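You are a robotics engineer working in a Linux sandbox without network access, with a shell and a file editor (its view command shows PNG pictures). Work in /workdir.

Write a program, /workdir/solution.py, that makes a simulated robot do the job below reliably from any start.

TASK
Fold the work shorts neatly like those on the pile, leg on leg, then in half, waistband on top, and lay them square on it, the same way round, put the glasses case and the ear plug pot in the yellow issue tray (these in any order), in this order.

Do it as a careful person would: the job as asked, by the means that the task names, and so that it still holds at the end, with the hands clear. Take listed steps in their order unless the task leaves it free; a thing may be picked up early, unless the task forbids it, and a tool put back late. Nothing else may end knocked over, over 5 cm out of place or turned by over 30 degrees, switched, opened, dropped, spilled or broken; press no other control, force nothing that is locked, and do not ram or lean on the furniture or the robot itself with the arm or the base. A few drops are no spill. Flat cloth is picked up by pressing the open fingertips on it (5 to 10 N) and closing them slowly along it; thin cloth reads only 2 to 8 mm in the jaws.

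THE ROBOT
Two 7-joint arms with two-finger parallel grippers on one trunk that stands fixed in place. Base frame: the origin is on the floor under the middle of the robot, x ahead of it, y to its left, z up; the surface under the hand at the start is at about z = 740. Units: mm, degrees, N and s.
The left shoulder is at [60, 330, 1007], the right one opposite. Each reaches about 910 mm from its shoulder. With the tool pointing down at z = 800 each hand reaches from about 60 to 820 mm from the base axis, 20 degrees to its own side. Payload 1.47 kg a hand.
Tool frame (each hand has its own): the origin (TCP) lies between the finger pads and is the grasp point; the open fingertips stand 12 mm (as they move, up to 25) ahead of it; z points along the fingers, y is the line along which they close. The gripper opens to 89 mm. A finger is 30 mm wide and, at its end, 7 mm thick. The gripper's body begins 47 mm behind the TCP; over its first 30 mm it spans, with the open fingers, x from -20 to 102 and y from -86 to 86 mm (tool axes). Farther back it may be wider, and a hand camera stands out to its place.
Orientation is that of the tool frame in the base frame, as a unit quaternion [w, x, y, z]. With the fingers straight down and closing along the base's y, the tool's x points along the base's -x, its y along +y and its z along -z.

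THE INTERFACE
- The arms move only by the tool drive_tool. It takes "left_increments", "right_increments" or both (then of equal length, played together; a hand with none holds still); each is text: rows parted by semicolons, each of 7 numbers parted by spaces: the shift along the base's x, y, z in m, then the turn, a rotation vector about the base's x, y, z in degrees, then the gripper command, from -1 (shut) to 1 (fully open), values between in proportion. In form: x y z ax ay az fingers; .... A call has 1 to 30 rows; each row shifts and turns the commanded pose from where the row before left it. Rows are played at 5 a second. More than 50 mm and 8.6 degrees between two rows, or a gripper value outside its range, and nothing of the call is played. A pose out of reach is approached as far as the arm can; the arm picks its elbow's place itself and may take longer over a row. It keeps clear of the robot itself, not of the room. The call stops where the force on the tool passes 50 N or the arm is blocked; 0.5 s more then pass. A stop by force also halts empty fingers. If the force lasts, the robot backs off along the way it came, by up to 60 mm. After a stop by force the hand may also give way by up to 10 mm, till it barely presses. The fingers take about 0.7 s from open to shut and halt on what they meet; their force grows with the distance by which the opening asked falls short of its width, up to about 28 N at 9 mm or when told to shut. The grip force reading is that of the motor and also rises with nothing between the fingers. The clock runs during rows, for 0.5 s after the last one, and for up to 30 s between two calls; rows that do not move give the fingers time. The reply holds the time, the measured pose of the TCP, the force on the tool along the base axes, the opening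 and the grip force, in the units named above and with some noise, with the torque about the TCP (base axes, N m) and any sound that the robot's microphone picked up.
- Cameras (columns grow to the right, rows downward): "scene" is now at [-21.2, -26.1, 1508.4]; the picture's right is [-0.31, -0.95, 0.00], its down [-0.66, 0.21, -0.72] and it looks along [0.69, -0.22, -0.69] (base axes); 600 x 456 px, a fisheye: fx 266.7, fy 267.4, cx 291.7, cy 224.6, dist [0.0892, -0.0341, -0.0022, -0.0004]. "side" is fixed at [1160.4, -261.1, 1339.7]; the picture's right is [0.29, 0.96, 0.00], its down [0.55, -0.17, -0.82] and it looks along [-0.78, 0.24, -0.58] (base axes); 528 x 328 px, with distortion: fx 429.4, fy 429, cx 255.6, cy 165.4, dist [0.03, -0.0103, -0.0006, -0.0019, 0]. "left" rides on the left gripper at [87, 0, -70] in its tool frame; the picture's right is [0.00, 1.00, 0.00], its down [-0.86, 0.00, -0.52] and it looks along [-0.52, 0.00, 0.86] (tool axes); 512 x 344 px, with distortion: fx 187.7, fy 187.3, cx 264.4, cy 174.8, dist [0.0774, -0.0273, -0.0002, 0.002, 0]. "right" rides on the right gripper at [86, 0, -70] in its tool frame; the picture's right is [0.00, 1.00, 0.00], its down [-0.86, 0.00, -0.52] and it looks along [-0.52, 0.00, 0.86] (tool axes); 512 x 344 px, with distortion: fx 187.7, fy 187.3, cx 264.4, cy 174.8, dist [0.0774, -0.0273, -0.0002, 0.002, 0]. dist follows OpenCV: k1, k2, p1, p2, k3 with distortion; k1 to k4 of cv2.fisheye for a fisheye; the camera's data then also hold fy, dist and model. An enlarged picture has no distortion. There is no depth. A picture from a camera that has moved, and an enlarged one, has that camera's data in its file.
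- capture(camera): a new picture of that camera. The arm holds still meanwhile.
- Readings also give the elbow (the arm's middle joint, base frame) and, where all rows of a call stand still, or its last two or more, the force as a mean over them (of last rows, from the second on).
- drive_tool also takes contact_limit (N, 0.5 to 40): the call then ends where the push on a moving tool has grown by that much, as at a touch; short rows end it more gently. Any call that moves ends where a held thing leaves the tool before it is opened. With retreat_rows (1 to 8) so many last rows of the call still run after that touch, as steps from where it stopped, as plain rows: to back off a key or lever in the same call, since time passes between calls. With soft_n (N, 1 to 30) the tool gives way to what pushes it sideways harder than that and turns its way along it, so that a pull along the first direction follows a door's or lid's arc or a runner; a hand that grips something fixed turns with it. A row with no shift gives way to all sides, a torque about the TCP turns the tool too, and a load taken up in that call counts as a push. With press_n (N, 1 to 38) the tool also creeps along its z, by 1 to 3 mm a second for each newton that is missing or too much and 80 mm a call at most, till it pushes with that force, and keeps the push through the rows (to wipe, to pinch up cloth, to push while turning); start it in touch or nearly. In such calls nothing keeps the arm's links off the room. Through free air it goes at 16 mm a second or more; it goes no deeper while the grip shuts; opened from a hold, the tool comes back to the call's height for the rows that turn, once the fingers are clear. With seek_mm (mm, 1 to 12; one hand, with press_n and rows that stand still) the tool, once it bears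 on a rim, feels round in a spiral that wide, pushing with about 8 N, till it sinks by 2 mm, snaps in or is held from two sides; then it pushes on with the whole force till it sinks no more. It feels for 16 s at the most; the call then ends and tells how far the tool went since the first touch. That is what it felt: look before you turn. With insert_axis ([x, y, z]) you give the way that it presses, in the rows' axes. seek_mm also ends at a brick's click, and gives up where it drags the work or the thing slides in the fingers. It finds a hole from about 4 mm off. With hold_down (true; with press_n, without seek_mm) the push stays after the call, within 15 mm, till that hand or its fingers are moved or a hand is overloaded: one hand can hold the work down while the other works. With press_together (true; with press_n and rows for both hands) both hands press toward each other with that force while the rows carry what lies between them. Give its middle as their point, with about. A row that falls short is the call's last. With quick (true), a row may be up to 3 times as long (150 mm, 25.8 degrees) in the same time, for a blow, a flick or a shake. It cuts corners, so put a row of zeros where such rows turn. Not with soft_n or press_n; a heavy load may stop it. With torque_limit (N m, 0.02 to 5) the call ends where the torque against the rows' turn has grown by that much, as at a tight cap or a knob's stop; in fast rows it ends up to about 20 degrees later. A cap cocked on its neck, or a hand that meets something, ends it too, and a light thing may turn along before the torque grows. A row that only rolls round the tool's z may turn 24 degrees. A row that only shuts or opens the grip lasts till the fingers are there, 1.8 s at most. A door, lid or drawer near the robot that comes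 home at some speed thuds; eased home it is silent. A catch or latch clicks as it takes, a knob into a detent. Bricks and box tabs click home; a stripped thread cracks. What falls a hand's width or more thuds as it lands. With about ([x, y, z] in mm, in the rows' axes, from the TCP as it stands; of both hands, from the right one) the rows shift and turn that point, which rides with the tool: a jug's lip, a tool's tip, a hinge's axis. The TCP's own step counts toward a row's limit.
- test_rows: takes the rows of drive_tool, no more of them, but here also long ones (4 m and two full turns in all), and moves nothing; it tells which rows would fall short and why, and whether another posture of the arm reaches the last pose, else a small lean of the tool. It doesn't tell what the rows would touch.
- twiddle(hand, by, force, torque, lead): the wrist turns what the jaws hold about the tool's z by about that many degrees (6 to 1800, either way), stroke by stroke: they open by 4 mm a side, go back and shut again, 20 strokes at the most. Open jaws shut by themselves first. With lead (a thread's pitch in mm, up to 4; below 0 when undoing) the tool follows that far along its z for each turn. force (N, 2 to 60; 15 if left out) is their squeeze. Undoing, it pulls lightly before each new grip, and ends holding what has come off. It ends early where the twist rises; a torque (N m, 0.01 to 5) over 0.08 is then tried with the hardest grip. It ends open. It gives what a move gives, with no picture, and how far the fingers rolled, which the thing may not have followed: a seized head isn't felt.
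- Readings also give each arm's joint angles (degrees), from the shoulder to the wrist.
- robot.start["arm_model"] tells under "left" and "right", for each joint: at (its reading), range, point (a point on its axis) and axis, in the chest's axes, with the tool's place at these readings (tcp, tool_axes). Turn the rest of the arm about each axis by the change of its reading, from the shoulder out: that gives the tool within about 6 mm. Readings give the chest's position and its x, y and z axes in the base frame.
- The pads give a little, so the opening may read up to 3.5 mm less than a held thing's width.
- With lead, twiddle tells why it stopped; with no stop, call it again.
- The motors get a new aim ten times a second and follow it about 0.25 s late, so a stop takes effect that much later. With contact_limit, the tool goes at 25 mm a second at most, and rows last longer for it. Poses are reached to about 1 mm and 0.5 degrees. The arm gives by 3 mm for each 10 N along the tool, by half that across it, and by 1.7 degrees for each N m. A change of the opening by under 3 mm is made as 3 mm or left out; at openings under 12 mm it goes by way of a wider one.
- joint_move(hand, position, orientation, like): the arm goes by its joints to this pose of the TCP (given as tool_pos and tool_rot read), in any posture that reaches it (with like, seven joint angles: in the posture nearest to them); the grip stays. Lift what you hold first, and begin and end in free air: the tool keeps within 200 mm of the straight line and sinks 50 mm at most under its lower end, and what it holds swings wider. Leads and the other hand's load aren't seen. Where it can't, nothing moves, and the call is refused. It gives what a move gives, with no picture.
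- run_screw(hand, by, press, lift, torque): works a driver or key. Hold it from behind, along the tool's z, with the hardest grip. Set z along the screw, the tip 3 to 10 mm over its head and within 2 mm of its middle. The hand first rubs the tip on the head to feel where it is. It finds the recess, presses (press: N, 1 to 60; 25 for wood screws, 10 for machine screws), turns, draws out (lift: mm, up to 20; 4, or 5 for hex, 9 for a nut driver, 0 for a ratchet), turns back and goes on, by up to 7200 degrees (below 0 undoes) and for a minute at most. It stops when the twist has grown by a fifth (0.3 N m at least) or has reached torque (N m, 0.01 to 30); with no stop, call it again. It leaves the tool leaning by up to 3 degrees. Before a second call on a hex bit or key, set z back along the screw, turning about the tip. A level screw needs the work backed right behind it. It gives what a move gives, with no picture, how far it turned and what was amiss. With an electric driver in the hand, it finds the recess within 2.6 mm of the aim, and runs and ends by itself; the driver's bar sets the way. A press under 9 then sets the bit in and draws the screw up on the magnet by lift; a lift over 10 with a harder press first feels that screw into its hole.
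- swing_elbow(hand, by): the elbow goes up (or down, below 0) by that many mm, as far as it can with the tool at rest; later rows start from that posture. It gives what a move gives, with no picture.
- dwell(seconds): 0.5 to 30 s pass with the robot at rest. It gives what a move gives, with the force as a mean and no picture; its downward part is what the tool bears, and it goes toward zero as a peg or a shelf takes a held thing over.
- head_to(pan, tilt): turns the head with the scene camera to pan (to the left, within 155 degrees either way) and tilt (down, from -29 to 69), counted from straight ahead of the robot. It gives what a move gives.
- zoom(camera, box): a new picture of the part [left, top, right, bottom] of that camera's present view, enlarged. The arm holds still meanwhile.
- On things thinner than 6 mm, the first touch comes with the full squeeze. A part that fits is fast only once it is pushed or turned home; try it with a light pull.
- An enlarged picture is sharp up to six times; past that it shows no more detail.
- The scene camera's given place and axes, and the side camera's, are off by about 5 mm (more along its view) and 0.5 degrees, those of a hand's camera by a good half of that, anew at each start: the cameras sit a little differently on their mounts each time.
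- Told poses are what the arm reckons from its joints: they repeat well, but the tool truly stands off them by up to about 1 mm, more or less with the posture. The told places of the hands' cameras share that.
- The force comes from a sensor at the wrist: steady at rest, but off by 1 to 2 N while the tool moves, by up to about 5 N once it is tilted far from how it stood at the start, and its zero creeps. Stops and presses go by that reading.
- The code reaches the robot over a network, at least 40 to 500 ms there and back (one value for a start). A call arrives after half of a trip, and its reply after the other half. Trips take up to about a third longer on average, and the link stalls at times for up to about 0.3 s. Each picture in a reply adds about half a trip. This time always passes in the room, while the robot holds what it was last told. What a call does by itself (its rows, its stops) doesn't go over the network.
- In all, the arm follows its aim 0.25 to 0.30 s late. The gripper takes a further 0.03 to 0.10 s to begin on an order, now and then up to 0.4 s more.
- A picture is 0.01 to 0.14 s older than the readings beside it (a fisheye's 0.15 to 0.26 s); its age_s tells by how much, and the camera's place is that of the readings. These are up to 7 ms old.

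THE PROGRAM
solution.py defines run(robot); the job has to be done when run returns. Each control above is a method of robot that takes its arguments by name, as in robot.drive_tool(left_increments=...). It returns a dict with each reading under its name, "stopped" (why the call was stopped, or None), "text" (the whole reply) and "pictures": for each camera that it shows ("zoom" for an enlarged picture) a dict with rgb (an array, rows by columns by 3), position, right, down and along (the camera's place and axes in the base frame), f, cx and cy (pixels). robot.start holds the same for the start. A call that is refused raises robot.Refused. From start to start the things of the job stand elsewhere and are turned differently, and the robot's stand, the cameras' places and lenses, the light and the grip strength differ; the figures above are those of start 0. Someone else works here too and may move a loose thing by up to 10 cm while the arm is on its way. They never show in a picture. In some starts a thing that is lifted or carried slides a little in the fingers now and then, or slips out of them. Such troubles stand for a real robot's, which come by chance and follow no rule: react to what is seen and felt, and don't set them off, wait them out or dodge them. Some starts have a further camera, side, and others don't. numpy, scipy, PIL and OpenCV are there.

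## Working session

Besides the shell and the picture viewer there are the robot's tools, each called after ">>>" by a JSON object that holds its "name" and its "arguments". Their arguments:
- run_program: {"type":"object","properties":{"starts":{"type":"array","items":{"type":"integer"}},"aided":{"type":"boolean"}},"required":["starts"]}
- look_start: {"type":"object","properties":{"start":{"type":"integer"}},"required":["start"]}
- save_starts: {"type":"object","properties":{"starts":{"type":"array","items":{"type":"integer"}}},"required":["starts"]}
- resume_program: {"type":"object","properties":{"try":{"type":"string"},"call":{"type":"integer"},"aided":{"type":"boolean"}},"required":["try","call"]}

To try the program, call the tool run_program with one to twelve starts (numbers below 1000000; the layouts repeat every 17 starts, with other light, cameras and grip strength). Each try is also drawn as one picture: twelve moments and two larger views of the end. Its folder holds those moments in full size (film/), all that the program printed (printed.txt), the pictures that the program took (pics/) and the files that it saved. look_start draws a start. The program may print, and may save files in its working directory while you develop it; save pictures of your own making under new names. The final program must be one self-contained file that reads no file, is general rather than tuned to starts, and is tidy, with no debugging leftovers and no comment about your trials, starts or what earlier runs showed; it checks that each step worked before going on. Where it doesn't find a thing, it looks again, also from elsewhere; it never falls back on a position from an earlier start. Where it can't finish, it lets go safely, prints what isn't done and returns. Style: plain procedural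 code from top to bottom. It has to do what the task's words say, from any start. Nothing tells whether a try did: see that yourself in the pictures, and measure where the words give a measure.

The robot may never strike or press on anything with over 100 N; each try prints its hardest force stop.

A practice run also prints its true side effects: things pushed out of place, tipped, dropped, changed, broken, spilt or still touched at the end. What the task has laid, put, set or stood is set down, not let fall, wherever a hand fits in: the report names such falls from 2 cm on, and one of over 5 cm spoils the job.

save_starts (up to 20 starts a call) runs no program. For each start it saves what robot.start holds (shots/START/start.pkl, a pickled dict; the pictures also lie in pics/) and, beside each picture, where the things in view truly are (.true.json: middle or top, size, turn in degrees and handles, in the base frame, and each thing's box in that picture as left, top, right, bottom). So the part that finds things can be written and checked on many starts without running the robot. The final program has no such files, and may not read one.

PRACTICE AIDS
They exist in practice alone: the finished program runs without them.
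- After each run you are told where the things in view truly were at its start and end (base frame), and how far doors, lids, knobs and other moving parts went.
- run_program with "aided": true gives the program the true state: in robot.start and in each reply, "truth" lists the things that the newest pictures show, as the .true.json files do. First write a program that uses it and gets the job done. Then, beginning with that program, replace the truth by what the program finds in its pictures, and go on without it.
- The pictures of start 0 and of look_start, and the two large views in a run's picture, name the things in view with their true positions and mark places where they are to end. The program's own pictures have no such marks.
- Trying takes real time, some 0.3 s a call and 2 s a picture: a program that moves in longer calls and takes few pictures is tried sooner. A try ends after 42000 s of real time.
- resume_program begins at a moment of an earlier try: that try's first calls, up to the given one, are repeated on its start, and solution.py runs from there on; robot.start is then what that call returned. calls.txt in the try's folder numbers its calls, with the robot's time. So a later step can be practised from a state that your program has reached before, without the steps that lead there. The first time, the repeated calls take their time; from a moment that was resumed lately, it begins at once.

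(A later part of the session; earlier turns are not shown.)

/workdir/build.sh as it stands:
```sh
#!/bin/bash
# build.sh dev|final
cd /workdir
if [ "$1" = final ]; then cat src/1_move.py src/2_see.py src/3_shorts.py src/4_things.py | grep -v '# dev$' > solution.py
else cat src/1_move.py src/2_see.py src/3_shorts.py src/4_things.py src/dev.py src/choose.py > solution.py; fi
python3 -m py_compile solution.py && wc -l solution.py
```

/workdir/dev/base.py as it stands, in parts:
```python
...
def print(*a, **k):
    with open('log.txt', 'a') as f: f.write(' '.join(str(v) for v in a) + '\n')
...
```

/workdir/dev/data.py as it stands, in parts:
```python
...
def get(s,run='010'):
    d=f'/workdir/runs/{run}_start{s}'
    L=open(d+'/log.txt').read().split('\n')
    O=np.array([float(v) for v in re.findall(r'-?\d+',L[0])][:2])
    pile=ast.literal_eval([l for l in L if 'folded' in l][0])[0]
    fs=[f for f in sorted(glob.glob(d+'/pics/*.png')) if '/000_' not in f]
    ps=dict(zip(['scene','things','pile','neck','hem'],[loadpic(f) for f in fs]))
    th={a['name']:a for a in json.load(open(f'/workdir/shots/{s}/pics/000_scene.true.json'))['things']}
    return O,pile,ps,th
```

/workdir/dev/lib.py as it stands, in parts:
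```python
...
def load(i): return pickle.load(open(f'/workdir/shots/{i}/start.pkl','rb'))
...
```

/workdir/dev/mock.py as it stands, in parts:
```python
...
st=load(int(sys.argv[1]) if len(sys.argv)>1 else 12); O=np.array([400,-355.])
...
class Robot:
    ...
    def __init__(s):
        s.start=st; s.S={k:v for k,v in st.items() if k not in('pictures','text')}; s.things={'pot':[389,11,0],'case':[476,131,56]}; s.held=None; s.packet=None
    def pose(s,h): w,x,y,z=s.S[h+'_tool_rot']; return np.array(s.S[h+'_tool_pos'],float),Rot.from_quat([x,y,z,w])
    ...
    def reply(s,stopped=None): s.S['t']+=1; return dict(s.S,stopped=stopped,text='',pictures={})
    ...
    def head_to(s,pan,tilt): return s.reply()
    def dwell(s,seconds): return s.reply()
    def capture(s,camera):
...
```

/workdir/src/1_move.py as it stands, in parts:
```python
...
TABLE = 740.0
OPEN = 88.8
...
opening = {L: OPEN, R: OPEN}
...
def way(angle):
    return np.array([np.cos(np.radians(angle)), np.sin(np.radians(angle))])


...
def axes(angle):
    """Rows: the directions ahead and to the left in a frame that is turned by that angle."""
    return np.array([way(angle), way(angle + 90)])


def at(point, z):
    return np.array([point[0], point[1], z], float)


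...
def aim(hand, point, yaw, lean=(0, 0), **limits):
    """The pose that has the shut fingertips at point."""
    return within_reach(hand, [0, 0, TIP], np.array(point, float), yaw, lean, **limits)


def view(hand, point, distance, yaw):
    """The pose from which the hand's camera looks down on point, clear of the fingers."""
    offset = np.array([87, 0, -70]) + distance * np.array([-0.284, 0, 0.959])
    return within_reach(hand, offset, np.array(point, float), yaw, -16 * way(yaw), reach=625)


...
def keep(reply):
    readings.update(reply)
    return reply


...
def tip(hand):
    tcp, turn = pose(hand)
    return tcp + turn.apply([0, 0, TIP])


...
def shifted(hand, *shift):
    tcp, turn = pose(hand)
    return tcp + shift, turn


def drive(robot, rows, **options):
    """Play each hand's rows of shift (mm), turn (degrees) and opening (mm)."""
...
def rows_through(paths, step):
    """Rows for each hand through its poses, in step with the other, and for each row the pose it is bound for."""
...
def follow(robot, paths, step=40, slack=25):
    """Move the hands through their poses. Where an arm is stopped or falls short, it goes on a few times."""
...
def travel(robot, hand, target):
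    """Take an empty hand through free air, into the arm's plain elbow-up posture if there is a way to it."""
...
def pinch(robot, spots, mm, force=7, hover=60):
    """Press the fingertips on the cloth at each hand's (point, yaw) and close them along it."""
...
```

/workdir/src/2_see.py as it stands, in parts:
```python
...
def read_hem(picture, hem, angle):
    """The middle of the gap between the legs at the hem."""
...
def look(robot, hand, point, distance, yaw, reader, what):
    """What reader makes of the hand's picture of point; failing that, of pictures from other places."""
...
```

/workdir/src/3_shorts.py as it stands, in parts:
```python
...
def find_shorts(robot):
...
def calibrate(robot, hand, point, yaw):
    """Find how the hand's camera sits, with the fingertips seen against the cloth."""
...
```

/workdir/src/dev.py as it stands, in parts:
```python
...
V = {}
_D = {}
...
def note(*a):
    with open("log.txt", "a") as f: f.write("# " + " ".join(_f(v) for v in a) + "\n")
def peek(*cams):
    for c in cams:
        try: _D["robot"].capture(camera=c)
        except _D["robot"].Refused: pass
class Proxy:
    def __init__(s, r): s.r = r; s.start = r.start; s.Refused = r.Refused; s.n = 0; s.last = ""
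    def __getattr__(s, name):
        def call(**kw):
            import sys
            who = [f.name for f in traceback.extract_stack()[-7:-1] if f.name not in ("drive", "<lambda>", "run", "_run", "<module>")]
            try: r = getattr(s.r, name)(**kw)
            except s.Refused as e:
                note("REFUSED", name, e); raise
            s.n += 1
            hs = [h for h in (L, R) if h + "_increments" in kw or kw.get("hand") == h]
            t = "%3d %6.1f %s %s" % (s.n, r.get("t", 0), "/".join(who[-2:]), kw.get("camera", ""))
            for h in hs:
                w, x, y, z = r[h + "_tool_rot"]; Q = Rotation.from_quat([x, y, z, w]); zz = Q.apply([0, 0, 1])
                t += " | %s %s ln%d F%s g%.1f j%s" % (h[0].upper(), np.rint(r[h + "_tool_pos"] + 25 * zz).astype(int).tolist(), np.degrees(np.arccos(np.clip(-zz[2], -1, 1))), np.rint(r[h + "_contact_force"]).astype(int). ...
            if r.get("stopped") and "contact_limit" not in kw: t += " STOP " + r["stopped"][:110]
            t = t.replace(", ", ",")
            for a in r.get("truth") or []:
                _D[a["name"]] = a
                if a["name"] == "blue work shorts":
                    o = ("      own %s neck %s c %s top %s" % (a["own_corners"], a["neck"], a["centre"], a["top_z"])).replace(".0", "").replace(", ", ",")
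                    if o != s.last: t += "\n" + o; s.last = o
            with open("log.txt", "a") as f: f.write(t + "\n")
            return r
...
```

View /workdir/pics/a.png

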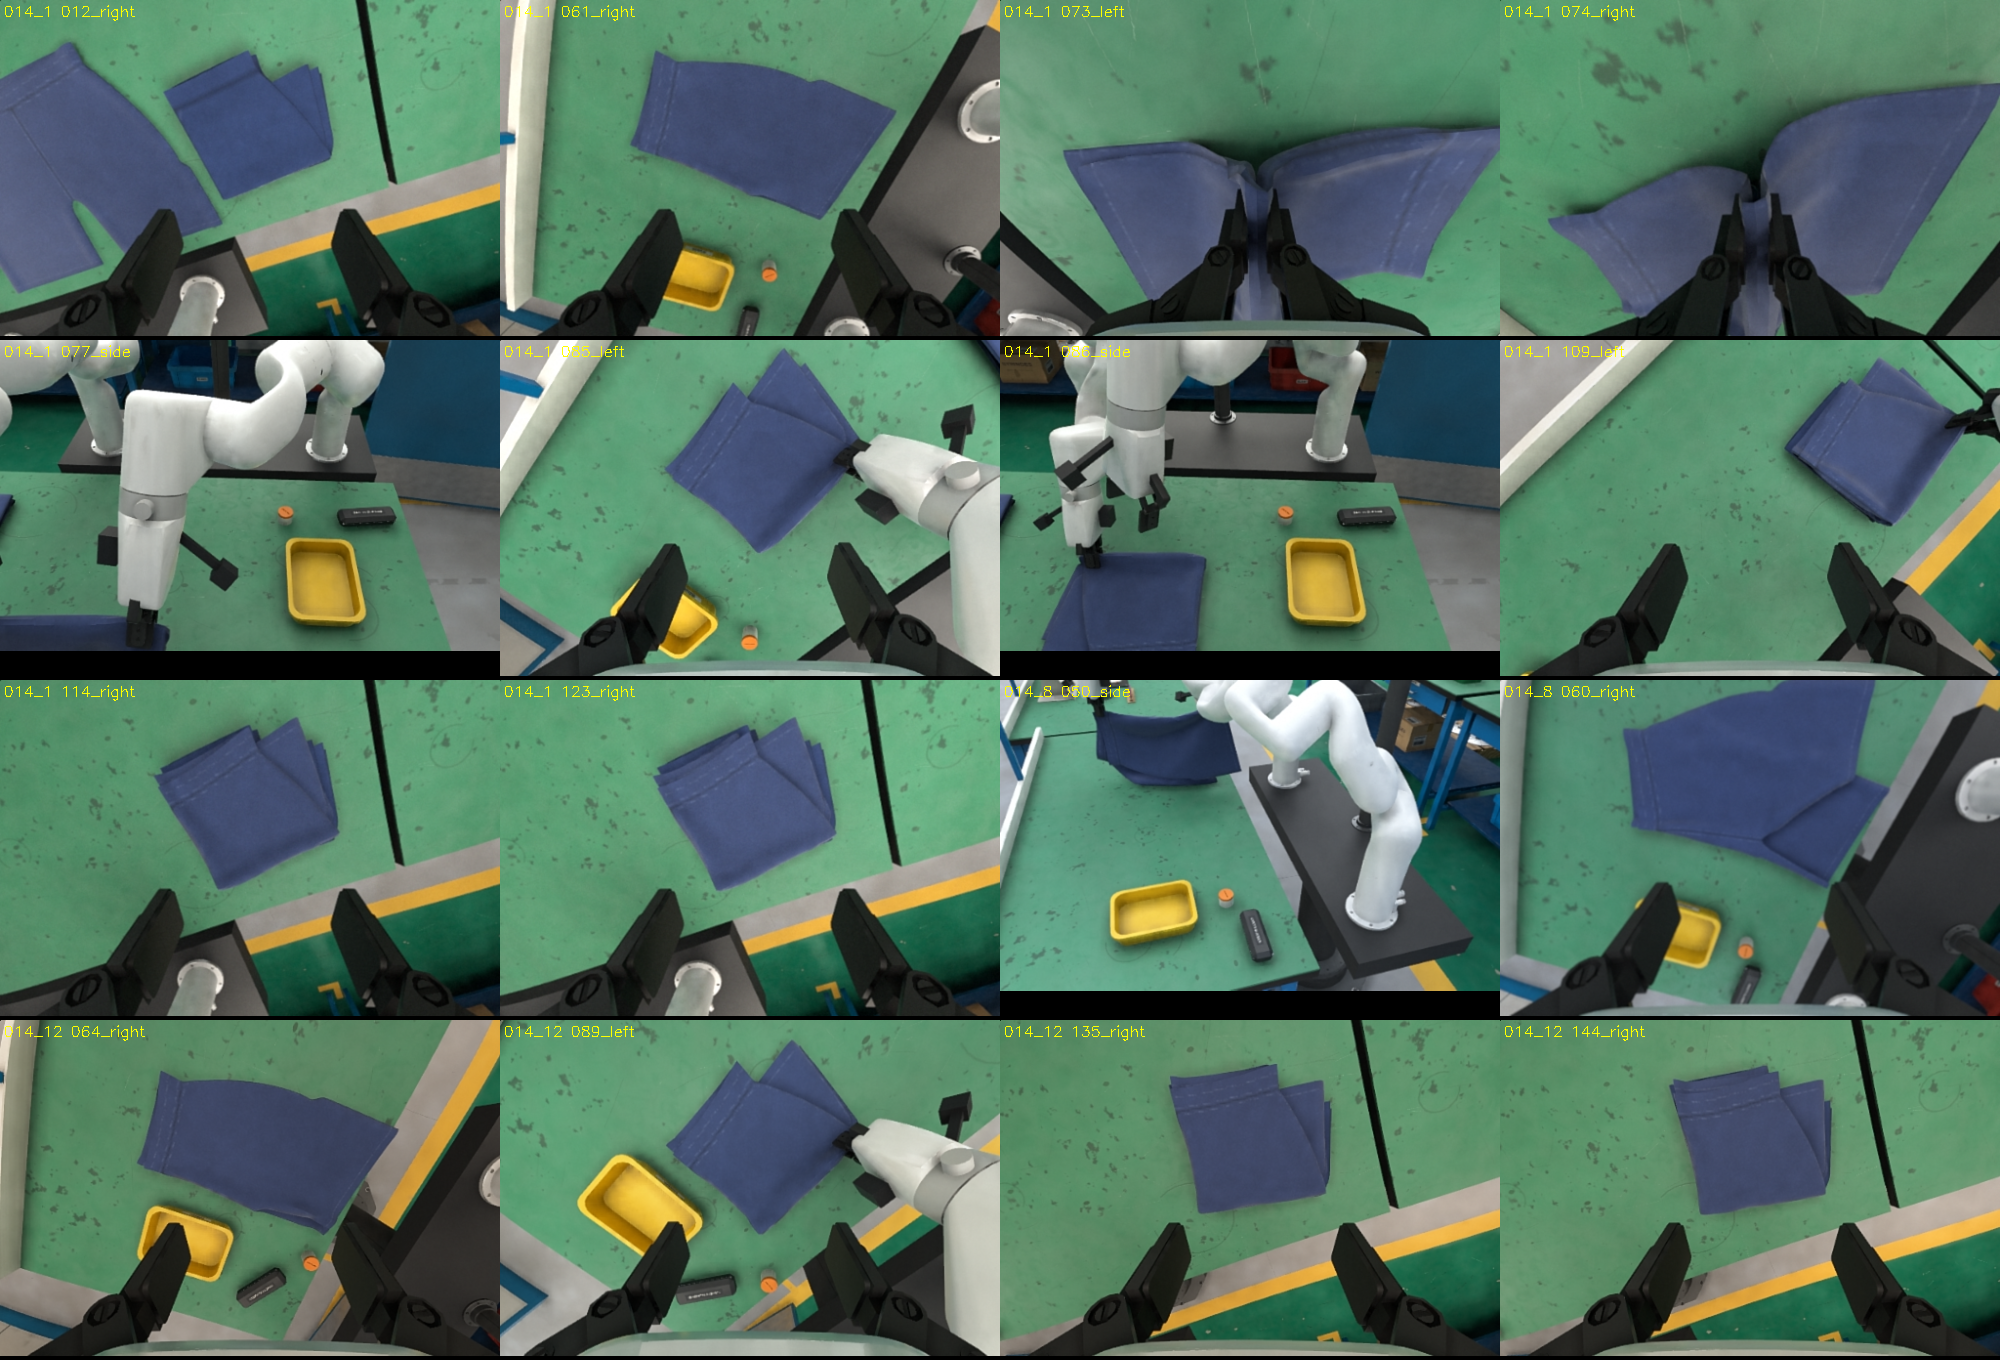

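```bash
cd /workdir; for s in 1 12; do echo == $s; sed -n '/^# hem/,/lay_leg_on_leg\/peek/p' runs/014_start$s/log.txt | cut -c1-200 | sed 's/ j\[[^]]*\]//g' | grep -v 'snap'; sed -n '/^# slide 20/,+8p' runs/014_start$s/log.txt | cut -c1-200 | sed 's/ j\[[^]]*\]//g'; done; sed -n '18,27p' runs/014_start6/calls.txt | cut -c1-600
```

```text
== 1
# hem [ 252.2 -155.1]
 22   42.1 pinch/follow  | L [280,-155,749] ln0 F[0,0,0] g88.7
 23   44.3 pinch/touch  | L [280,-156,730] ln0 F[0,0,2] g88.7
      own [[250,162,745],[250,-472,745],[730,-354,746],[729,40,750]] neck [730,-155,742] c [488,-155,742] top 758
 24   45.3 pinch/set_fingers  | L [280,-156,730] ln0 F[0,0,4] g88.7
      own [[250,162,745],[250,-473,745],[730,-354,746],[729,40,750]] neck [730,-155,742] c [488,-155,742] top 757
 25   54.2 pinch/set_fingers  | L [281,-157,743] ln0 F[1,0,6] g6.8
      own [[224,112,744],[227,-428,744],[716,-354,745],[713,40,750]] neck [728,-155,742] c [479,-156,743] top 764
 26   55.9 fold_shorts/take_middle_line  | L [280,-156,751] ln0 F[0,0,0] g3.2
      own [[223,112,744],[223,-422,743],[713,-354,745],[713,40,750]] neck [728,-155,742] c [478,-155,743] top 770
 27   57.7 pinch/follow  | L [280,-155,756] ln0 F[0,0,0] g60.5
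 28   59.7 pinch/touch  | L [279,-155,739] ln0 F[0,0,1] g60.5
      own [[223,112,743],[223,-422,743],[713,-354,745],[713,40,750]] neck [728,-155,742] c [478,-155,743] top 770
 29   60.8 pinch/set_fingers  | L [280,-155,739] ln0 F[0,0,4] g60.8
 30   69.0 pinch/set_fingers  | L [281,-157,743] ln0 F[1,0,8] g5.9
      own [[208,76,743],[211,-391,743],[704,-353,745],[701,39,750]] neck [726,-155,742] c [473,-156,744] top 785
 31   70.7 take_middle_line/follow  | L [280,-150,762] ln29 F[1,-1,-1] g4.0
      own [[208,76,742],[203,-377,743],[697,-353,745],[700,39,750]] neck [725,-155,742] c [470,-152,746] top 798
 32   73.4 look/follow  | R [623,-154,904] ln15 F[0,1,1] g88.7
      own [[207,76,742],[203,-377,743],[697,-353,745],[700,39,750]] neck [725,-155,742] c [470,-152,746] top 798
# waist [ 722.  -153.3] 0.0
 34   75.9 pinch/follow  | R [696,-154,759] ln0 F[0,0,0] g45.2
 35   77.9 pinch/touch  | R [697,-154,743] ln0 F[0,0,2] g45.2
 36   79.0 pinch/set_fingers  | R [697,-154,742] ln0 F[0,0,4] g45.2
      own [[207,76,742],[203,-377,743],[697,-352,745],[700,39,750]] neck [725,-155,742] c [470,-152,746] top 798
 37   86.4 pinch/set_fingers  | R [697,-153,744] ln0 F[-1,0,7] g7.6
      own [[213,79,743],[212,-380,743],[704,-335,745],[705,24,750]] neck [726,-152,758] c [473,-152,746] top 798
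 38   91.2 both/follow  | L [300,-358,1023] ln50 F[2,-2,-3] g4.0 | R [678,-535,972] ln0 F[-2,2,-1] g5.2
      own [[215,-338,797],[207,-361,804],[654,-554,795],[668,-527,796]] neck [706,-545,985] c [464,-442,906] top 1048
 39    0.0 lay_leg_on_leg/peek side
# slide 20,-0
 95  199.1 tow_onto_pile/slide_test  | R [413,-627,769] ln0 F[3,0,4] g89.3
      own [[573,-763,771],[556,-753,772],[569,-668,806],[583,-655,779]] neck [564,-496,807] c [440,-619,782] top 810
# turn 8
 96  201.5 tow_onto_pile/slide_test  | R [410,-627,769] ln0 F[1,1,4] g88.7
      own [[573,-763,770],[556,-753,772],[564,-658,815],[583,-655,780]] neck [562,-504,812] c [439,-619,782] top 815
 97  202.7 slide_test/follow  | R [410,-626,817] ln0 F[0,0,0] g88.4
      own [[573,-763,770],[556,-753,772],[575,-675,790],[583,-655,778]] neck [564,-486,799] c [440,-618,782] top 810
 98  204.8 look/follow  | R [408,-628,1055] ln16 F[0,0,1] g88.4
== 12
# hem [ 402.5 -355.7]
 22   37.3 pinch/follow  | L [427,-352,833] ln34 F[1,0,0] g88.9
 23   38.2 pinch/follow  | L [427,-352,833] ln34 F[1,0,0] g88.9
 24   39.7 pinch/follow  | L [438,-356,762] ln41 F[0,0,0] g88.9
 25   41.7 pinch/touch  | L [438,-356,744] ln41 F[1,1,2] g88.9
      own [[400,-39,745],[400,-673,745],[880,-554,746],[879,-160,750]] neck [880,-355,742] c [638,-355,742] top 758
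 26   42.5 pinch/set_fingers  | L [439,-356,744] ln41 F[0,1,4] g88.9
      own [[399,-39,745],[400,-673,745],[880,-554,746],[879,-160,750]] neck [880,-355,742] c [638,-355,742] top 757
 27   51.4 pinch/set_fingers  | L [439,-357,753] ln41 F[3,0,10] g8.4
      own [[382,-83,744],[384,-632,744],[873,-555,745],[871,-159,750]] neck [880,-355,742] c [635,-356,742] top 757
 28   53.0 fold_shorts/take_middle_line  | L [437,-356,758] ln41 F[2,0,4] g1.9
      own [[382,-82,743],[378,-621,742],[868,-554,745],[871,-159,750]] neck [880,-355,742] c [634,-353,743] top 758
 29   54.2 pinch/follow  | L [433,-355,766] ln40 F[0,0,0] g60.0
      own [[382,-82,743],[378,-621,742],[868,-554,745],[871,-159,750]] neck [880,-355,742] c [634,-353,743] top 759
 30   56.1 pinch/touch  | L [434,-356,751] ln41 F[1,0,2] g60.0
 31   57.0 pinch/set_fingers  | L [434,-356,751] ln41 F[0,1,4] g60.0
 32   65.3 pinch/set_fingers  | L [438,-358,753] ln41 F[1,-1,9] g8.0
      own [[374,-105,743],[372,-596,743],[866,-554,745],[866,-159,750]] neck [879,-355,742] c [633,-354,743] top 769
 33   67.3 take_middle_line/follow  | L [438,-350,770] ln29 F[1,0,0] g4.6
      own [[371,-104,742],[365,-583,744],[859,-553,745],[863,-160,750]] neck [879,-355,742] c [629,-351,745] top 791
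 34   68.2 take_middle_line/follow  | L [439,-352,777] ln29 F[1,0,-1] g4.6
      own [[369,-109,742],[365,-583,744],[859,-553,745],[861,-160,750]] neck [879,-355,742] c [628,-352,745] top 798
 35   70.7 look/follow  | R [779,-358,905] ln15 F[0,0,0] g88.9
      own [[369,-109,742],[365,-583,744],[859,-553,745],[861,-160,750]] neck [879,-355,742] c [628,-352,745] top 799
# waist [ 874. -355.] -0.0
 37   73.0 pinch/follow  | R [849,-354,764] ln17 F[0,0,1] g45.2
 38   75.0 pinch/touch  | R [849,-354,745] ln17 F[0,0,1] g45.2
 39   75.9 pinch/set_fingers  | R [850,-354,745] ln17 F[-1,0,4] g45.2
 40   78.4 pinch/set_fingers  | R [851,-354,746] ln17 F[-2,0,7] g5.7
      own [[377,-107,743],[373,-586,743],[865,-534,744],[867,-177,750]] neck [879,-354,762] c [632,-352,745] top 799
 41   82.1 both/follow  | L [399,-423,1023] ln54 F[1,-1,-1] g4.6 | R [774,-598,971] ln19 F[-2,1,-1] g5.3
      own [[326,-381,775],[307,-415,799],[751,-628,796],[772,-592,793]] neck [799,-610,983] c [561,-511,894] top 1037
 42    0.0 lay_leg_on_leg/peek side
# slide 20,-0
114  197.4 tow_onto_pile/slide_test  | R [564,-838,769] ln5 F[3,0,4] g89.3
      own [[674,-1010,776],[670,-1006,771],[713,-932,800],[733,-922,779]] neck [763,-765,807] c [604,-838,781] top 809
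# turn 8
115  199.7 tow_onto_pile/slide_test  | R [563,-838,769] ln5 F[1,1,4] g89.3
      own [[674,-1010,775],[670,-1006,771],[712,-924,806],[732,-919,780]] neck [755,-769,813] c [603,-838,781] top 814
116  201.6 slide_test/follow  | R [562,-837,814] ln4 F[0,0,0] g88.9
      own [[674,-1010,775],[670,-1006,771],[715,-933,789],[733,-919,778]] neck [764,-751,797] c [604,-838,781] top 802
117  203.7 look/follow  | R [552,-832,1053] ln18 F[0,0,0] g88.9
18 34.3 s drive_tool
19 34.4 s capture
20 36.2 s drive_tool
21 37.0 s drive_tool
22 37.8 s drive_tool
23 38.6 s drive_tool
24 38.7 s capture
25 39.5 s drive_tool
26 40.3 s drive_tool
27 41.1 s drive_tool
```

```bash
cd /workdir; ls shots | tr '\n' ' '; cat shots/1/pics/000_scene.true.json | head -c 1500; echo; sed -n '18,26p' runs/013_start6/log.txt | cut -c1-200;  grep -v own runs/013_start6/log.txt | sed -n '20,30p' | cut -c1-200; grep -v own runs/009_start14/log.txt | head -12 | cut -c1-250
```

```text
0 1 10 11 12 13 14 15 16 2 3 4 5 6 7 8 9 {"time_s": 0.0, "things": [{"name": "blue work shorts", "centre": [488.0, -155.0, 743.0], "corners": [[729.0, -353.0, 747.0], [729.0, 39.0, 751.0], [250.0, 162.0, 747.0], [250.0, -472.0, 746.0]], "top_z": 758.0, "own_corners": [[250.0, 162.0, 747.0], [250.0, -472.0, 746.0], [729.0, -353.0, 747.0], [729.0, 39.0, 751.0]], "lies_open": 1.0, "neck": [730.0, -155.0, 742.0], "box": [201, 116, 395, 263]}, {"name": "glasses case", "centre": [344.0, 396.0, 756.0], "size": [48.0, 140.0, 32.0], "yaw": 7.0, "tilt": 0, "foot_top_z": [740.0, 772.0], "box": [112, 239, 153, 270]}, {"name": "yellow issue tray", "top": [540.0, 265.0, 744.0], "size": [170.0, 120.0], "yaw": 0.0}, {"name": "ear plug pot", "centre": [352.0, 194.0, 756.0], "size": [38.0, 38.0, 33.0], "yaw": 43.0, "tilt": 0, "foot_top_z":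 [740.0, 773.0], "box": [182, 227, 196, 243]}, {"name": "issue tray", "centre": [540.0, 265.0, 760.0], "size": [190.0, 140.0, 40.0], "yaw": 0.0, "tilt": 0, "foot_top_z": [740.0, 780.0], "box": [139, 161, 186, 221]}]}
 16   29.1 look/follow  | R [444,-837,1056] ln15 F[0,0,0] g88.3 j[-81,23,33,76,-4,71,-31]
 17    0.0 look/snap right
# pile 770.9 ([ 651.2 -735.3] -5.9 266.0 295.1)
 18   31.0 test/travel  | R [573,-676,1000] ln0 F[0,0,0] g88.3 j[-34,30,-1,66,0,83,-19]
 19   34.8 calibrate/travel  | L [493,-260,855] ln15 F[0,0,0] g88.8 j[57,48,-1,66,-10,54,40]
 20   36.4 calibrate/set_fingers  | L [492,-261,855] ln15 F[0,1,0] g88.8 j[57,48,-1,66,-10,54,41]
 21    0.0 calibrate/snap left
# camera left [ 1.8 -1.8 -2.2]
 22   38.4 look/follow  | L [302,-307,870] ln16 F[0,0,0] g88.8 j[73,36,0,82,-16,52,57]
 18   31.0 test/travel  | R [573,-676,1000] ln0 F[0,0,0] g88.3 j[-34,30,-1,66,0,83,-19]
 19   34.8 calibrate/travel  | L [493,-260,855] ln15 F[0,0,0] g88.8 j[57,48,-1,66,-10,54,40]
 20   36.4 calibrate/set_fingers  | L [492,-261,855] ln15 F[0,1,0] g88.8 j[57,48,-1,66,-10,54,41]
 21    0.0 calibrate/snap left
# camera left [ 1.8 -1.8 -2.2]
 22   38.4 look/follow  | L [302,-307,870] ln16 F[0,0,0] g88.8 j[73,36,0,82,-16,52,57]
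 23   39.2 look/follow  | L [302,-308,870] ln16 F[0,0,0] g88.8 j[73,37,0,81,-16,52,57]
 24   40.0 look/follow  | L [302,-308,870] ln16 F[0,0,0] g88.8 j[73,37,0,81,-16,52,57]
 25   40.8 look/follow  | L [302,-308,870] ln16 F[0,0,0] g88.8 j[73,37,0,81,-16,52,57]
 26    0.0 look/snap left
# hem [ 250.9 -355.1]
O [ 250. -355.    0.]
pile {'name': 'folded work shorts', 'centre': [478.0, -853.0, 764.0], 'size': [317.0, 278.0, 16.0], 'yaw': -95.0, 'tilt': 0, 'foot_top_z': [756.0, 772.0]}
  short left 53 aim [ 282. -355.  773.] at [285.5, -343.9, 823.9] [61.3, 61.8, 26.8, 50.2, -31.5, 71.7, 84.4]
pinched lean 6 l t 26.2 tip [286, -356, 743] F [1.2, 0.7, 7.4] gap 8.0 gf 3.0 j [60, 72, 37, 45, -44, 71, 88]
STOP stopped in row 1 (left hand): the held thing left the tool; the commanded pose is now the 
pinched lean 6 l t 35.0 tip [286, -356, 743] F [1.0, 0.0, 6.4] gap 6.5 gf 22.6 j [55, 77, 55, 43, -62, 77, 92]
pinched lean 0 r t 53.2 tip [607, -323, 743] F [-0.7, -0.1, 6.8] gap 8.0 gf 3.7 j [-13, 32, 15, 110, -12, 39, 38]
lifted l t 56.2 tip [288, -169, 1031] F [5.2, -4.1, -2.5] gap 6.0 gf 20.8 j [-28, 69, 106, 119, -46, 50, 64]
lifted r t 56.2 tip [669, -353, 971] F [-4.9, 2.5, -0.4] gap 5.2 gf 27.3 j [-14, 29, 16, 73, -8, 79, 28]
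over l t 59.2 tip [304, -419, 1023] F [6.5, -4.9, -2.5] gap 6.0 gf 20.7 j [26, 71, 85, 63, -45, 50, 56]
over r t 59.2 tip [689, -603, 977] F [-6.0, 2.9, -0.1] gap 5.2 gf 27.4 j [-28, 44, 10, 50, -7, 82, 5]
half l t 63.6 tip [352, -263, 904] F [7.7, -2.9, -1.7] gap 6.0 gf 21.0 j [0, 61, 80, 98, -54, 47, 75]
```

```bash
cd /workdir; python3 - <<'E'
import json
T={}
for s in range(17):
    for t in json.load(open(f'shots/{s}/pics/000_scene.true.json'))['things']+sum([json.load(open(f'shots/{s}/pics/000_{c}.true.json'))['things'] for c in('left','right')],[]):
        if t['name']=='ear plug pot': T[tuple(int(v) for v in t['centre'][:2])]=s
print(len(T),T)
open('src/dev.py','a').write('''LAYOUTS = %r
def layout():
    p = _D["ear plug pot"]["centre"][:2]
    return min(LAYOUTS.items(), key=lambda kv: np.hypot(*(np.array(kv[0]) - p)))[1]
''' % T)
s=open('src/dev.py').read()
s=s.replace('''            t = t.replace(", ", ",")''','''            if V.get("why") and "short" in r["text"].split("\\nt:")[0]: t += " TEXT " + r["text"][:300].replace("\\n", " ")
            t = t.replace(", ", ",")''')
open('src/dev.py','w').write(s)
E
cat > src/choose.py <<'E'
def choose(robot, steps):
    def test():
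        V["why"] = 1
        hem, angle, length = find_shorts(robot)
        k = layout(); var = {1: 0, 8: 0, 13: 0, 2: 1, 9: 1, 12: 1, 15: 2, 16: 2, 0: 2, 4: 3, 6: 3, 11: 3}[k]
        note("layout", k, "variant", var)
        travel(robot, R, aim(R, at(hem + [330, -330], 1000), 165))
        calibrate(robot, L, hem + np.array([0.65, 0.15]) * length @ axes(angle), 160 + angle)
        ahead = way(angle)
        hem = look(robot, L, at(hem + 50 * ahead, TABLE), 250, 155 + angle, lambda p: read_hem(p, hem, angle), "the gap between the legs")
        tgt = aim(L, at(hem + 28 * ahead, TABLE + 85), 180 + angle)
        for i in range(3):
            rows, _ = rows_through({L: [tgt]}, 40)
            tab = np.array(rows[L], float) / [1000, 1000, 1000, 1, 1, 1, OPEN / 2] - [0, 0, 0, 0, 0, 0, 1]
            txt = robot.test_rows(left_increments="; ".join(" ".join("%.5f" % v for v in row) for row in tab))["text"]
            note("test_rows", txt[:400])
            follow(robot, {L: [tgt]}, slack=999)
            if np.linalg.norm(pose(L)[0] - tgt[0]) < 8: break
            r = keep(robot.swing_elbow(hand=L, by=-50)); note("swing", r["left_elbow"], r["right_elbow"])
        spot = {L: (hem + 28 * ahead, 180 + angle)}
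        def half_pinch():
            global set_fingers
            old = set_fingers
            def sf(robot, hands, mm, steps=1, **o): old(robot, hands, mm or 30, steps, **o)
            set_fingers = sf; pinch(robot, spot, OPEN); set_fingers = old
        if var == 2: half_pinch()
        else: pinch(robot, spot, OPEN)
        peek(L)
        drive(robot, {L: [[0, 0, 12, 0, 0, 0, opening[L] if var == 2 else 0]]})
        pinch(robot, spot, [60, 80, OPEN, OPEN][var], hover=0)
        for again in (0, 1):
            peek(L)
            held = tip(L)
            follow(robot, {L: [aim(L, held + [0, 0, 30], 180 + angle)]}, 20); peek(L)
            follow(robot, {L: [aim(L, held + [0, 0, 100], 180 + angle)]}, 20); peek(L, "side")
            follow(robot, {R: [view(R, at(hem + [130, -40], TABLE), 330, 150)]}, slack=999); peek(R)
            if again: break
            follow(robot, {R: [aim(R, at(hem + [330, -330], 1000), 165)]}, slack=999)
            follow(robot, {L: [aim(L, held + [0, 0, 10], 180 + angle)]}, 20)
            set_fingers(robot, [L], OPEN, 4)
            follow(robot, {L: [shifted(L, 0, 0, 60)]}); peek(L)
            pinch(robot, spot, 80, hover=0)
    return [("test", test)]
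E
cat > /tmp/fix.py <<'E'
s=open('/workdir/src/dev.py').read()
s=s.replace('''            hs = [h for h in (L, R) if h + "_increments" in kw or kw.get("hand") == h]''','''            hs = [h for h in (L, R) if (h + "_increments" in kw or kw.get("hand") == h) and h + "_tool_rot" in r]''')
s=s.replace('''    def __init__(s, r): s.r = r;''','''    def __init__(s, r): _D.update({a["name"]: a for a in r.start.get("truth") or []}); s.r = r;''')
open('/workdir/src/dev.py','w').write(s)
s=open('/workdir/dev/mock.py').read()
s=s.replace("    def dwell(s,seconds)","    def test_rows(s,**kw): return dict(text='',stopped=None,pictures={})\n    def swing_elbow(s,hand,by): return s.reply()\n    def dwell(s,seconds)")
s=s.replace("s.start=st;","s.start=st; st['truth']=[dict(name='ear plug pot',centre=[389,11,756])];")
s=s.replace("if k not in('pictures','text')","if k not in('pictures','text','truth')")
open('/workdir/dev/mock.py','w').write(s)
E
python3 /tmp/fix.py; ./build.sh dev; timeout 500 python3 dev/mock.py 2>&1 | tail -5; grep '^#' /tmp/mock/log.txt | cut -c1-160
```

```text
17 {(519, 112): 0, (352, 194): 1, (429, 270): 2, (426, 120): 3, (526, 147): 4, (439, 43): 5, (331, 26): 6, (376, 256): 7, (409, 211): 8, (335, 98): 9, (473, 209): 10, (311, 57): 11, (389, 11): 12, (351, 86): 13, (286, 70): 14, (360, 150): 15, (352, 221): 16}
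857 solution.py
Done: the shorts lie folded on the pile, and the pot and the case are in the tray.
# layout 12 variant 1
# camera left None
# test_rows 
```

>>> {"name": "run_program", "arguments": {"starts": [1,8,13,2,9,12,15,16,0,4,6,11], "aided": true}}

```text
start 1: the program ran to its end; ended at 87 s after 53 calls; force stops 0; side effects: work shorts is still touched; picture: runs/015_start1/film.png
truly, at the start (base frame, mm): blue work shorts middle [488.0, -155.0, 743.0], its own corners (two of the hem, then the upper outer ends) [[250.0, 162.0, 747.0], [250.0, -472.0, 746.0], [729.0, -353.0, 747.0], [729.0, 39.0, 751.0]], the middle of its top edge [730.0, -155.0, 742.0], 100% lying open; glasses case middle [344.0, 396.0, 756.0], turned 7.0 degrees; yellow issue tray top [540.0, 265.0, 744.0], turned 0.0 degrees; ear plug pot middle [352.0, 194.0, 756.0], turned 43.0 degrees; issue tray middle [540.0, 265.0, 760.0], turned 0.0 degrees
truly, at the end (base frame, mm): blue work shorts middle [436.0, -158.0, 767.0], its own corners (two of the hem, then the upper outer ends) [[175.0, -73.0, 740.0], [167.0, -259.0, 728.0], [642.0, -350.0, 745.0], [642.0, 33.0, 750.0]], the middle of its top edge [686.0, -157.0, 742.0], 70% lying open; glasses case middle [344.0, 396.0, 756.0], turned 7.0 degrees; yellow issue tray top [540.0, 265.0, 744.0], turned 0.0 degrees; ear plug pot middle [352.0, 194.0, 756.0], turned 43.0 degrees
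Done: the shorts lie folded on the pile, and the pot and the case are in the tray.

start 8: the program ran to its end; ended at 82 s after 53 calls; force stops 0; side effects: work shorts is still touched; picture: runs/015_start8/film.png
truly, at the start (base frame, mm): blue work shorts middle [538.0, -205.0, 743.0], its own corners (two of the hem, then the upper outer ends) [[300.0, 112.0, 747.0], [300.0, -522.0, 746.0], [779.0, -403.0, 747.0], [779.0, -11.0, 751.0]], the middle of its top edge [780.0, -205.0, 742.0], 100% lying open; glasses case middle [366.0, 337.0, 756.0], turned -1.0 degrees; yellow issue tray top [590.0, 215.0, 744.0], turned 0.0 degrees; ear plug pot middle [409.0, 211.0, 756.0], turned 97.0 degrees
truly, at the end (base frame, mm): blue work shorts middle [501.0, -226.0, 764.0], its own corners (two of the hem, then the upper outer ends) [[220.0, -150.0, 736.0], [246.0, -408.0, 745.0], [738.0, -399.0, 745.0], [689.0, -15.0, 750.0]], the middle of its top edge [748.0, -201.0, 742.0], 74% lying open; glasses case middle [366.0, 337.0, 756.0], turned -1.0 degrees; yellow issue tray top [590.0, 215.0, 744.0], turned 0.0 degrees; ear plug pot middle [409.0, 211.0, 756.0], turned 97.0 degrees
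Done: the shorts lie folded on the pile, and the pot and the case are in the tray.

start 13: the program ran to its end; ended at 95 s after 53 calls; force stops 0; side effects: work shorts is still touched; picture: runs/015_start13/film.png
truly, at the start (base frame, mm): blue work shorts middle [588.0, -305.0, 743.0], its own corners (two of the hem, then the upper outer ends) [[350.0, 12.0, 747.0], [350.0, -622.0, 746.0], [829.0, -503.0, 747.0], [829.0, -111.0, 751.0]], the middle of its top edge [830.0, -305.0, 742.0], 100% lying open; glasses case middle [398.0, 236.0, 756.0], turned 175.0 degrees; yellow issue tray top [640.0, 115.0, 744.0], turned 0.0 degrees; ear plug pot middle [351.0, 86.0, 756.0], turned 24.0 degrees; issue tray middle [640.0, 115.0, 760.0], turned 0.0 degrees
truly, at the end (base frame, mm): blue work shorts middle [540.0, -311.0, 767.0], its own corners (two of the hem, then the upper outer ends) [[268.0, -215.0, 731.0], [274.0, -431.0, 754.0], [753.0, -498.0, 746.0], [746.0, -112.0, 750.0]], the middle of its top edge [789.0, -303.0, 742.0], 72% lying open; glasses case middle [398.0, 236.0, 756.0], turned 175.0 degrees; yellow issue tray top [640.0, 115.0, 744.0], turned 0.0 degrees; ear plug pot middle [351.0, 86.0, 756.0], turned 24.0 degrees
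Done: the shorts lie folded on the pile, and the pot and the case are in the tray.

start 2: the program ran to its end; ended at 83 s after 53 calls; force stops 0; side effects: work shorts is still touched; picture: runs/015_start2/film.png
truly, at the start (base frame, mm): blue work shorts middle [588.0, -205.0, 743.0], its own corners (two of the hem, then the upper outer ends) [[350.0, 112.0, 747.0], [350.0, -522.0, 746.0], [829.0, -403.0, 747.0], [829.0, -11.0, 751.0]], the middle of its top edge [830.0, -205.0, 742.0], 100% lying open; glasses case middle [447.0, 172.0, 756.0], turned 64.0 degrees; yellow issue tray top [640.0, 215.0, 744.0], turned 0.0 degrees; ear plug pot middle [429.0, 270.0, 756.0], turned 2.0 degrees; issue tray middle [640.0, 215.0, 760.0], turned 0.0 degrees
truly, at the end (base frame, mm): blue work shorts middle [536.0, -214.0, 768.0], its own corners (two of the hem, then the upper outer ends) [[276.0, -159.0, 741.0], [264.0, -324.0, 730.0], [748.0, -401.0, 745.0], [733.0, -20.0, 751.0]], the middle of its top edge [786.0, -207.0, 742.0], 68% lying open; glasses case middle [447.0, 172.0, 756.0], turned 64.0 degrees; yellow issue tray top [640.0, 215.0, 744.0], turned 0.0 degrees; ear plug pot middle [429.0, 270.0, 756.0], turned 2.0 degrees
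Done: the shorts lie folded on the pile, and the pot and the case are in the tray.

start 9: the program ran to its end; ended at 80 s after 53 calls; force stops 0; side effects: work shorts is still touched; picture: runs/015_start9/film.png
truly, at the start (base frame, mm): blue work shorts middle [488.0, -255.0, 743.0], its own corners (two of the hem, then the upper outer ends) [[250.0, 62.0, 747.0], [250.0, -572.0, 746.0], [729.0, -453.0, 747.0], [729.0, -61.0, 751.0]], the middle of its top edge [730.0, -255.0, 742.0], 100% lying open; glasses case middle [309.0, 217.0, 756.0], turned 142.0 degrees; yellow issue tray top [540.0, 165.0, 744.0], turned 0.0 degrees; ear plug pot middle [335.0, 98.0, 756.0], turned 153.0 degrees; issue tray middle [540.0, 165.0, 760.0], turned 0.0 degrees
truly, at the end (base frame, mm): blue work shorts middle [435.0, -262.0, 767.0], its own corners (two of the hem, then the upper outer ends) [[168.0, -181.0, 736.0], [169.0, -370.0, 730.0], [647.0, -450.0, 745.0], [637.0, -67.0, 751.0]], the middle of its top edge [687.0, -256.0, 742.0], 70% lying open; glasses case middle [309.0, 217.0, 756.0], turned 142.0 degrees; yellow issue tray top [540.0, 165.0, 744.0], turned 0.0 degrees; ear plug pot middle [335.0, 98.0, 756.0], turned 153.0 degrees
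Done: the shorts lie folded on the pile, and the pot and the case are in the tray.

start 12: the program ran to its end; ended at 91 s after 56 calls; force stops 0; side effects: work shorts is still touched; picture: runs/015_start12/film.png
truly, at the start (base frame, mm): blue work shorts middle [638.0, -355.0, 743.0], its own corners (two of the hem, then the upper outer ends) [[400.0, -38.0, 747.0], [400.0, -672.0, 746.0], [879.0, -553.0, 747.0], [879.0, -161.0, 751.0]], the middle of its top edge [880.0, -355.0, 742.0], 100% lying open; glasses case middle [476.0, 131.0, 756.0], turned -34.0 degrees; yellow issue tray top [690.0, 65.0, 744.0], turned 0.0 degrees; ear plug pot middle [389.0, 11.0, 756.0], turned 172.0 degrees; issue tray middle [690.0, 65.0, 760.0], turned 0.0 degrees
truly, at the end (base frame, mm): blue work shorts middle [590.0, -355.0, 765.0], its own corners (two of the hem, then the upper outer ends) [[311.0, -261.0, 738.0], [317.0, -437.0, 738.0], [792.0, -546.0, 745.0], [794.0, -166.0, 750.0]], the middle of its top edge [846.0, -355.0, 742.0], 68% lying open; glasses case middle [476.0, 131.0, 756.0], turned -34.0 degrees; yellow issue tray top [690.0, 65.0, 744.0], turned 0.0 degrees; ear plug pot middle [389.0, 11.0, 756.0], turned 172.0 degrees
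Done: the shorts lie folded on the pile, and the pot and the case are in the tray.

start 15: the program ran to its end; ended at 94 s after 54 calls; force stops 0; side effects: work shorts is still touched; picture: runs/015_start15/film.png
truly, at the start (base frame, mm): blue work shorts middle [588.0, -255.0, 743.0], its own corners (two of the hem, then the upper outer ends) [[350.0, 62.0, 747.0], [350.0, -572.0, 746.0], [829.0, -453.0, 747.0], [829.0, -61.0, 751.0]], the middle of its top edge [830.0, -255.0, 742.0], 100% lying open; glasses case middle [410.0, 281.0, 756.0], turned 171.0 degrees; yellow issue tray top [640.0, 165.0, 744.0], turned 0.0 degrees; ear plug pot middle [360.0, 150.0, 756.0], turned 110.0 degrees; issue tray middle [640.0, 165.0, 760.0], turned 0.0 degrees
truly, at the end (base frame, mm): blue work shorts middle [537.0, -259.0, 768.0], its own corners (two of the hem, then the upper outer ends) [[272.0, -182.0, 744.0], [266.0, -356.0, 724.0], [740.0, -449.0, 745.0], [741.0, -69.0, 751.0]], the middle of its top edge [790.0, -257.0, 742.0], 69% lying open; glasses case middle [410.0, 281.0, 756.0], turned 171.0 degrees; yellow issue tray top [640.0, 165.0, 744.0], turned 0.0 degrees; ear plug pot middle [360.0, 150.0, 756.0], turned 110.0 degrees
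Done: the shorts lie folded on the pile, and the pot and the case are in the tray.

start 16: the program ran to its end; ended at 85 s after 53 calls; force stops 0; side effects: work shorts is still touched; picture: runs/015_start16/film.png
truly, at the start (base frame, mm): blue work shorts middle [538.0, -205.0, 743.0], its own corners (two of the hem, then the upper outer ends) [[300.0, 112.0, 747.0], [300.0, -522.0, 746.0], [779.0, -403.0, 747.0], [779.0, -11.0, 751.0]], the middle of its top edge [780.0, -205.0, 742.0], 100% lying open; glasses case middle [448.0, 216.0, 756.0], turned 0.0 degrees; yellow issue tray top [590.0, 215.0, 744.0], turned 0.0 degrees; ear plug pot middle [352.0, 221.0, 756.0], turned -66.0 degrees; issue tray middle [590.0, 215.0, 760.0], turned 0.0 degrees
truly, at the end (base frame, mm): blue work shorts middle [483.0, -208.0, 771.0], its own corners (two of the hem, then the upper outer ends) [[226.0, -145.0, 740.0], [215.0, -283.0, 731.0], [686.0, -402.0, 745.0], [685.0, -20.0, 750.0]], the middle of its top edge [730.0, -209.0, 742.0], 66% lying open; glasses case middle [448.0, 216.0, 756.0], turned 0.0 degrees; yellow issue tray top [590.0, 215.0, 744.0], turned 0.0 degrees; ear plug pot middle [352.0, 221.0, 756.0], turned -66.0 degrees
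Done: the shorts lie folded on the pile, and the pot and the case are in the tray.

start 0: the program ran to its end; ended at 92 s after 55 calls; force stops 0; side effects: work shorts is still touched; picture: runs/015_start0/film.png
truly, at the start (base frame, mm): blue work shorts middle [638.0, -305.0, 743.0], its own corners (two of the hem, then the upper outer ends) [[400.0, 12.0, 747.0], [400.0, -622.0, 746.0], [879.0, -503.0, 747.0], [879.0, -111.0, 751.0]], the middle of its top edge [880.0, -305.0, 742.0], 100% lying open; glasses case middle [502.0, 221.0, 756.0], turned -55.0 degrees; yellow issue tray top [690.0, 115.0, 744.0], turned 0.0 degrees; ear plug pot middle [519.0, 112.0, 756.0], turned -174.0 degrees; issue tray middle [690.0, 115.0, 760.0], turned 0.0 degrees
truly, at the end (base frame, mm): blue work shorts middle [586.0, -308.0, 768.0], its own corners (two of the hem, then the upper outer ends) [[317.0, -230.0, 732.0], [312.0, -402.0, 728.0], [791.0, -498.0, 745.0], [786.0, -118.0, 751.0]], the middle of its top edge [839.0, -306.0, 742.0], 68% lying open; glasses case middle [502.0, 221.0, 756.0], turned -55.0 degrees; yellow issue tray top [690.0, 115.0, 744.0], turned 0.0 degrees; ear plug pot middle [519.0, 112.0, 756.0], turned -174.0 degrees
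Done: the shorts lie folded on the pile, and the pot and the case are in the tray.

start 4: the program ran to its end; ended at 76 s after 54 calls; force stops 0; side effects: work shorts is still touched; picture: runs/015_start4/film.png
truly, at the start (base frame, mm): blue work shorts middle [638.0, -255.0, 743.0], its own corners (two of the hem, then the upper outer ends) [[400.0, 62.0, 747.0], [400.0, -572.0, 746.0], [879.0, -453.0, 747.0], [879.0, -61.0, 751.0]], the middle of its top edge [880.0, -255.0, 742.0], 100% lying open; glasses case middle [528.0, 270.0, 756.0], turned 175.0 degrees; yellow issue tray top [690.0, 165.0, 744.0], turned 0.0 degrees; ear plug pot middle [526.0, 147.0, 756.0], turned -111.0 degrees; issue tray middle [690.0, 165.0, 760.0], turned 0.0 degrees
truly, at the end (base frame, mm): blue work shorts middle [584.0, -262.0, 771.0], its own corners (two of the hem, then the upper outer ends) [[341.0, -233.0, 742.0], [317.0, -338.0, 729.0], [787.0, -448.0, 745.0], [780.0, -68.0, 750.0]], the middle of its top edge [832.0, -256.0, 742.0], 63% lying open; glasses case middle [528.0, 270.0, 756.0], turned 175.0 degrees; yellow issue tray top [690.0, 165.0, 744.0], turned 0.0 degrees; ear plug pot middle [526.0, 147.0, 756.0], turned -111.0 degrees
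Done: the shorts lie folded on the pile, and the pot and the case are in the tray.

start 6: the program ran to its end; ended at 83 s after 58 calls; force stops 0; side effects: work shorts is still touched; picture: runs/015_start6/film.png
truly, at the start (base frame, mm): blue work shorts middle [488.0, -355.0, 743.0], its own corners (two of the hem, then the upper outer ends) [[250.0, -38.0, 747.0], [250.0, -672.0, 746.0], [729.0, -553.0, 747.0], [729.0, -161.0, 751.0]], the middle of its top edge [730.0, -355.0, 742.0], 100% lying open; glasses case middle [314.0, 134.0, 756.0], turned -126.0 degrees; yellow issue tray top [540.0, 65.0, 744.0], turned 0.0 degrees; ear plug pot middle [331.0, 26.0, 756.0], turned -150.0 degrees; issue tray middle [540.0, 65.0, 760.0], turned 0.0 degrees
truly, at the end (base frame, mm): blue work shorts middle [437.0, -360.0, 768.0], its own corners (two of the hem, then the upper outer ends) [[172.0, -285.0, 739.0], [161.0, -461.0, 737.0], [641.0, -549.0, 745.0], [640.0, -169.0, 751.0]], the middle of its top edge [690.0, -357.0, 742.0], 68% lying open; glasses case middle [314.0, 134.0, 756.0], turned -126.0 degrees; yellow issue tray top [540.0, 65.0, 744.0], turned 0.0 degrees; ear plug pot middle [331.0, 26.0, 756.0], turned -150.0 degrees
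Done: the shorts lie folded on the pile, and the pot and the case are in the tray.

start 11: the program ran to its end; ended at 89 s after 58 calls; force stops 0; side effects: work shorts is still touched; picture: runs/015_start11/film.png
truly, at the start (base frame, mm): blue work shorts middle [538.0, -355.0, 743.0], its own corners (two of the hem, then the upper outer ends) [[300.0, -38.0, 747.0], [300.0, -672.0, 746.0], [779.0, -553.0, 747.0], [779.0, -161.0, 751.0]], the middle of its top edge [780.0, -355.0, 742.0], 100% lying open; glasses case middle [420.0, 77.0, 756.0], turned 160.0 degrees; yellow issue tray top [590.0, 65.0, 744.0], turned 0.0 degrees; ear plug pot middle [311.0, 57.0, 756.0], turned 149.0 degrees; issue tray middle [590.0, 65.0, 760.0], turned 0.0 degrees
truly, at the end (base frame, mm): blue work shorts middle [491.0, -357.0, 766.0], its own corners (two of the hem, then the upper outer ends) [[215.0, -259.0, 731.0], [217.0, -452.0, 735.0], [697.0, -546.0, 745.0], [694.0, -166.0, 750.0]], the middle of its top edge [747.0, -354.0, 742.0], 69% lying open; glasses case middle [420.0, 77.0, 756.0], turned 160.0 degrees; yellow issue tray top [590.0, 65.0, 744.0], turned 0.0 degrees; ear plug pot middle [311.0, 57.0, 756.0], turned 149.0 degrees
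Done: the shorts lie folded on the pile, and the pot and the case are in the tray.
```

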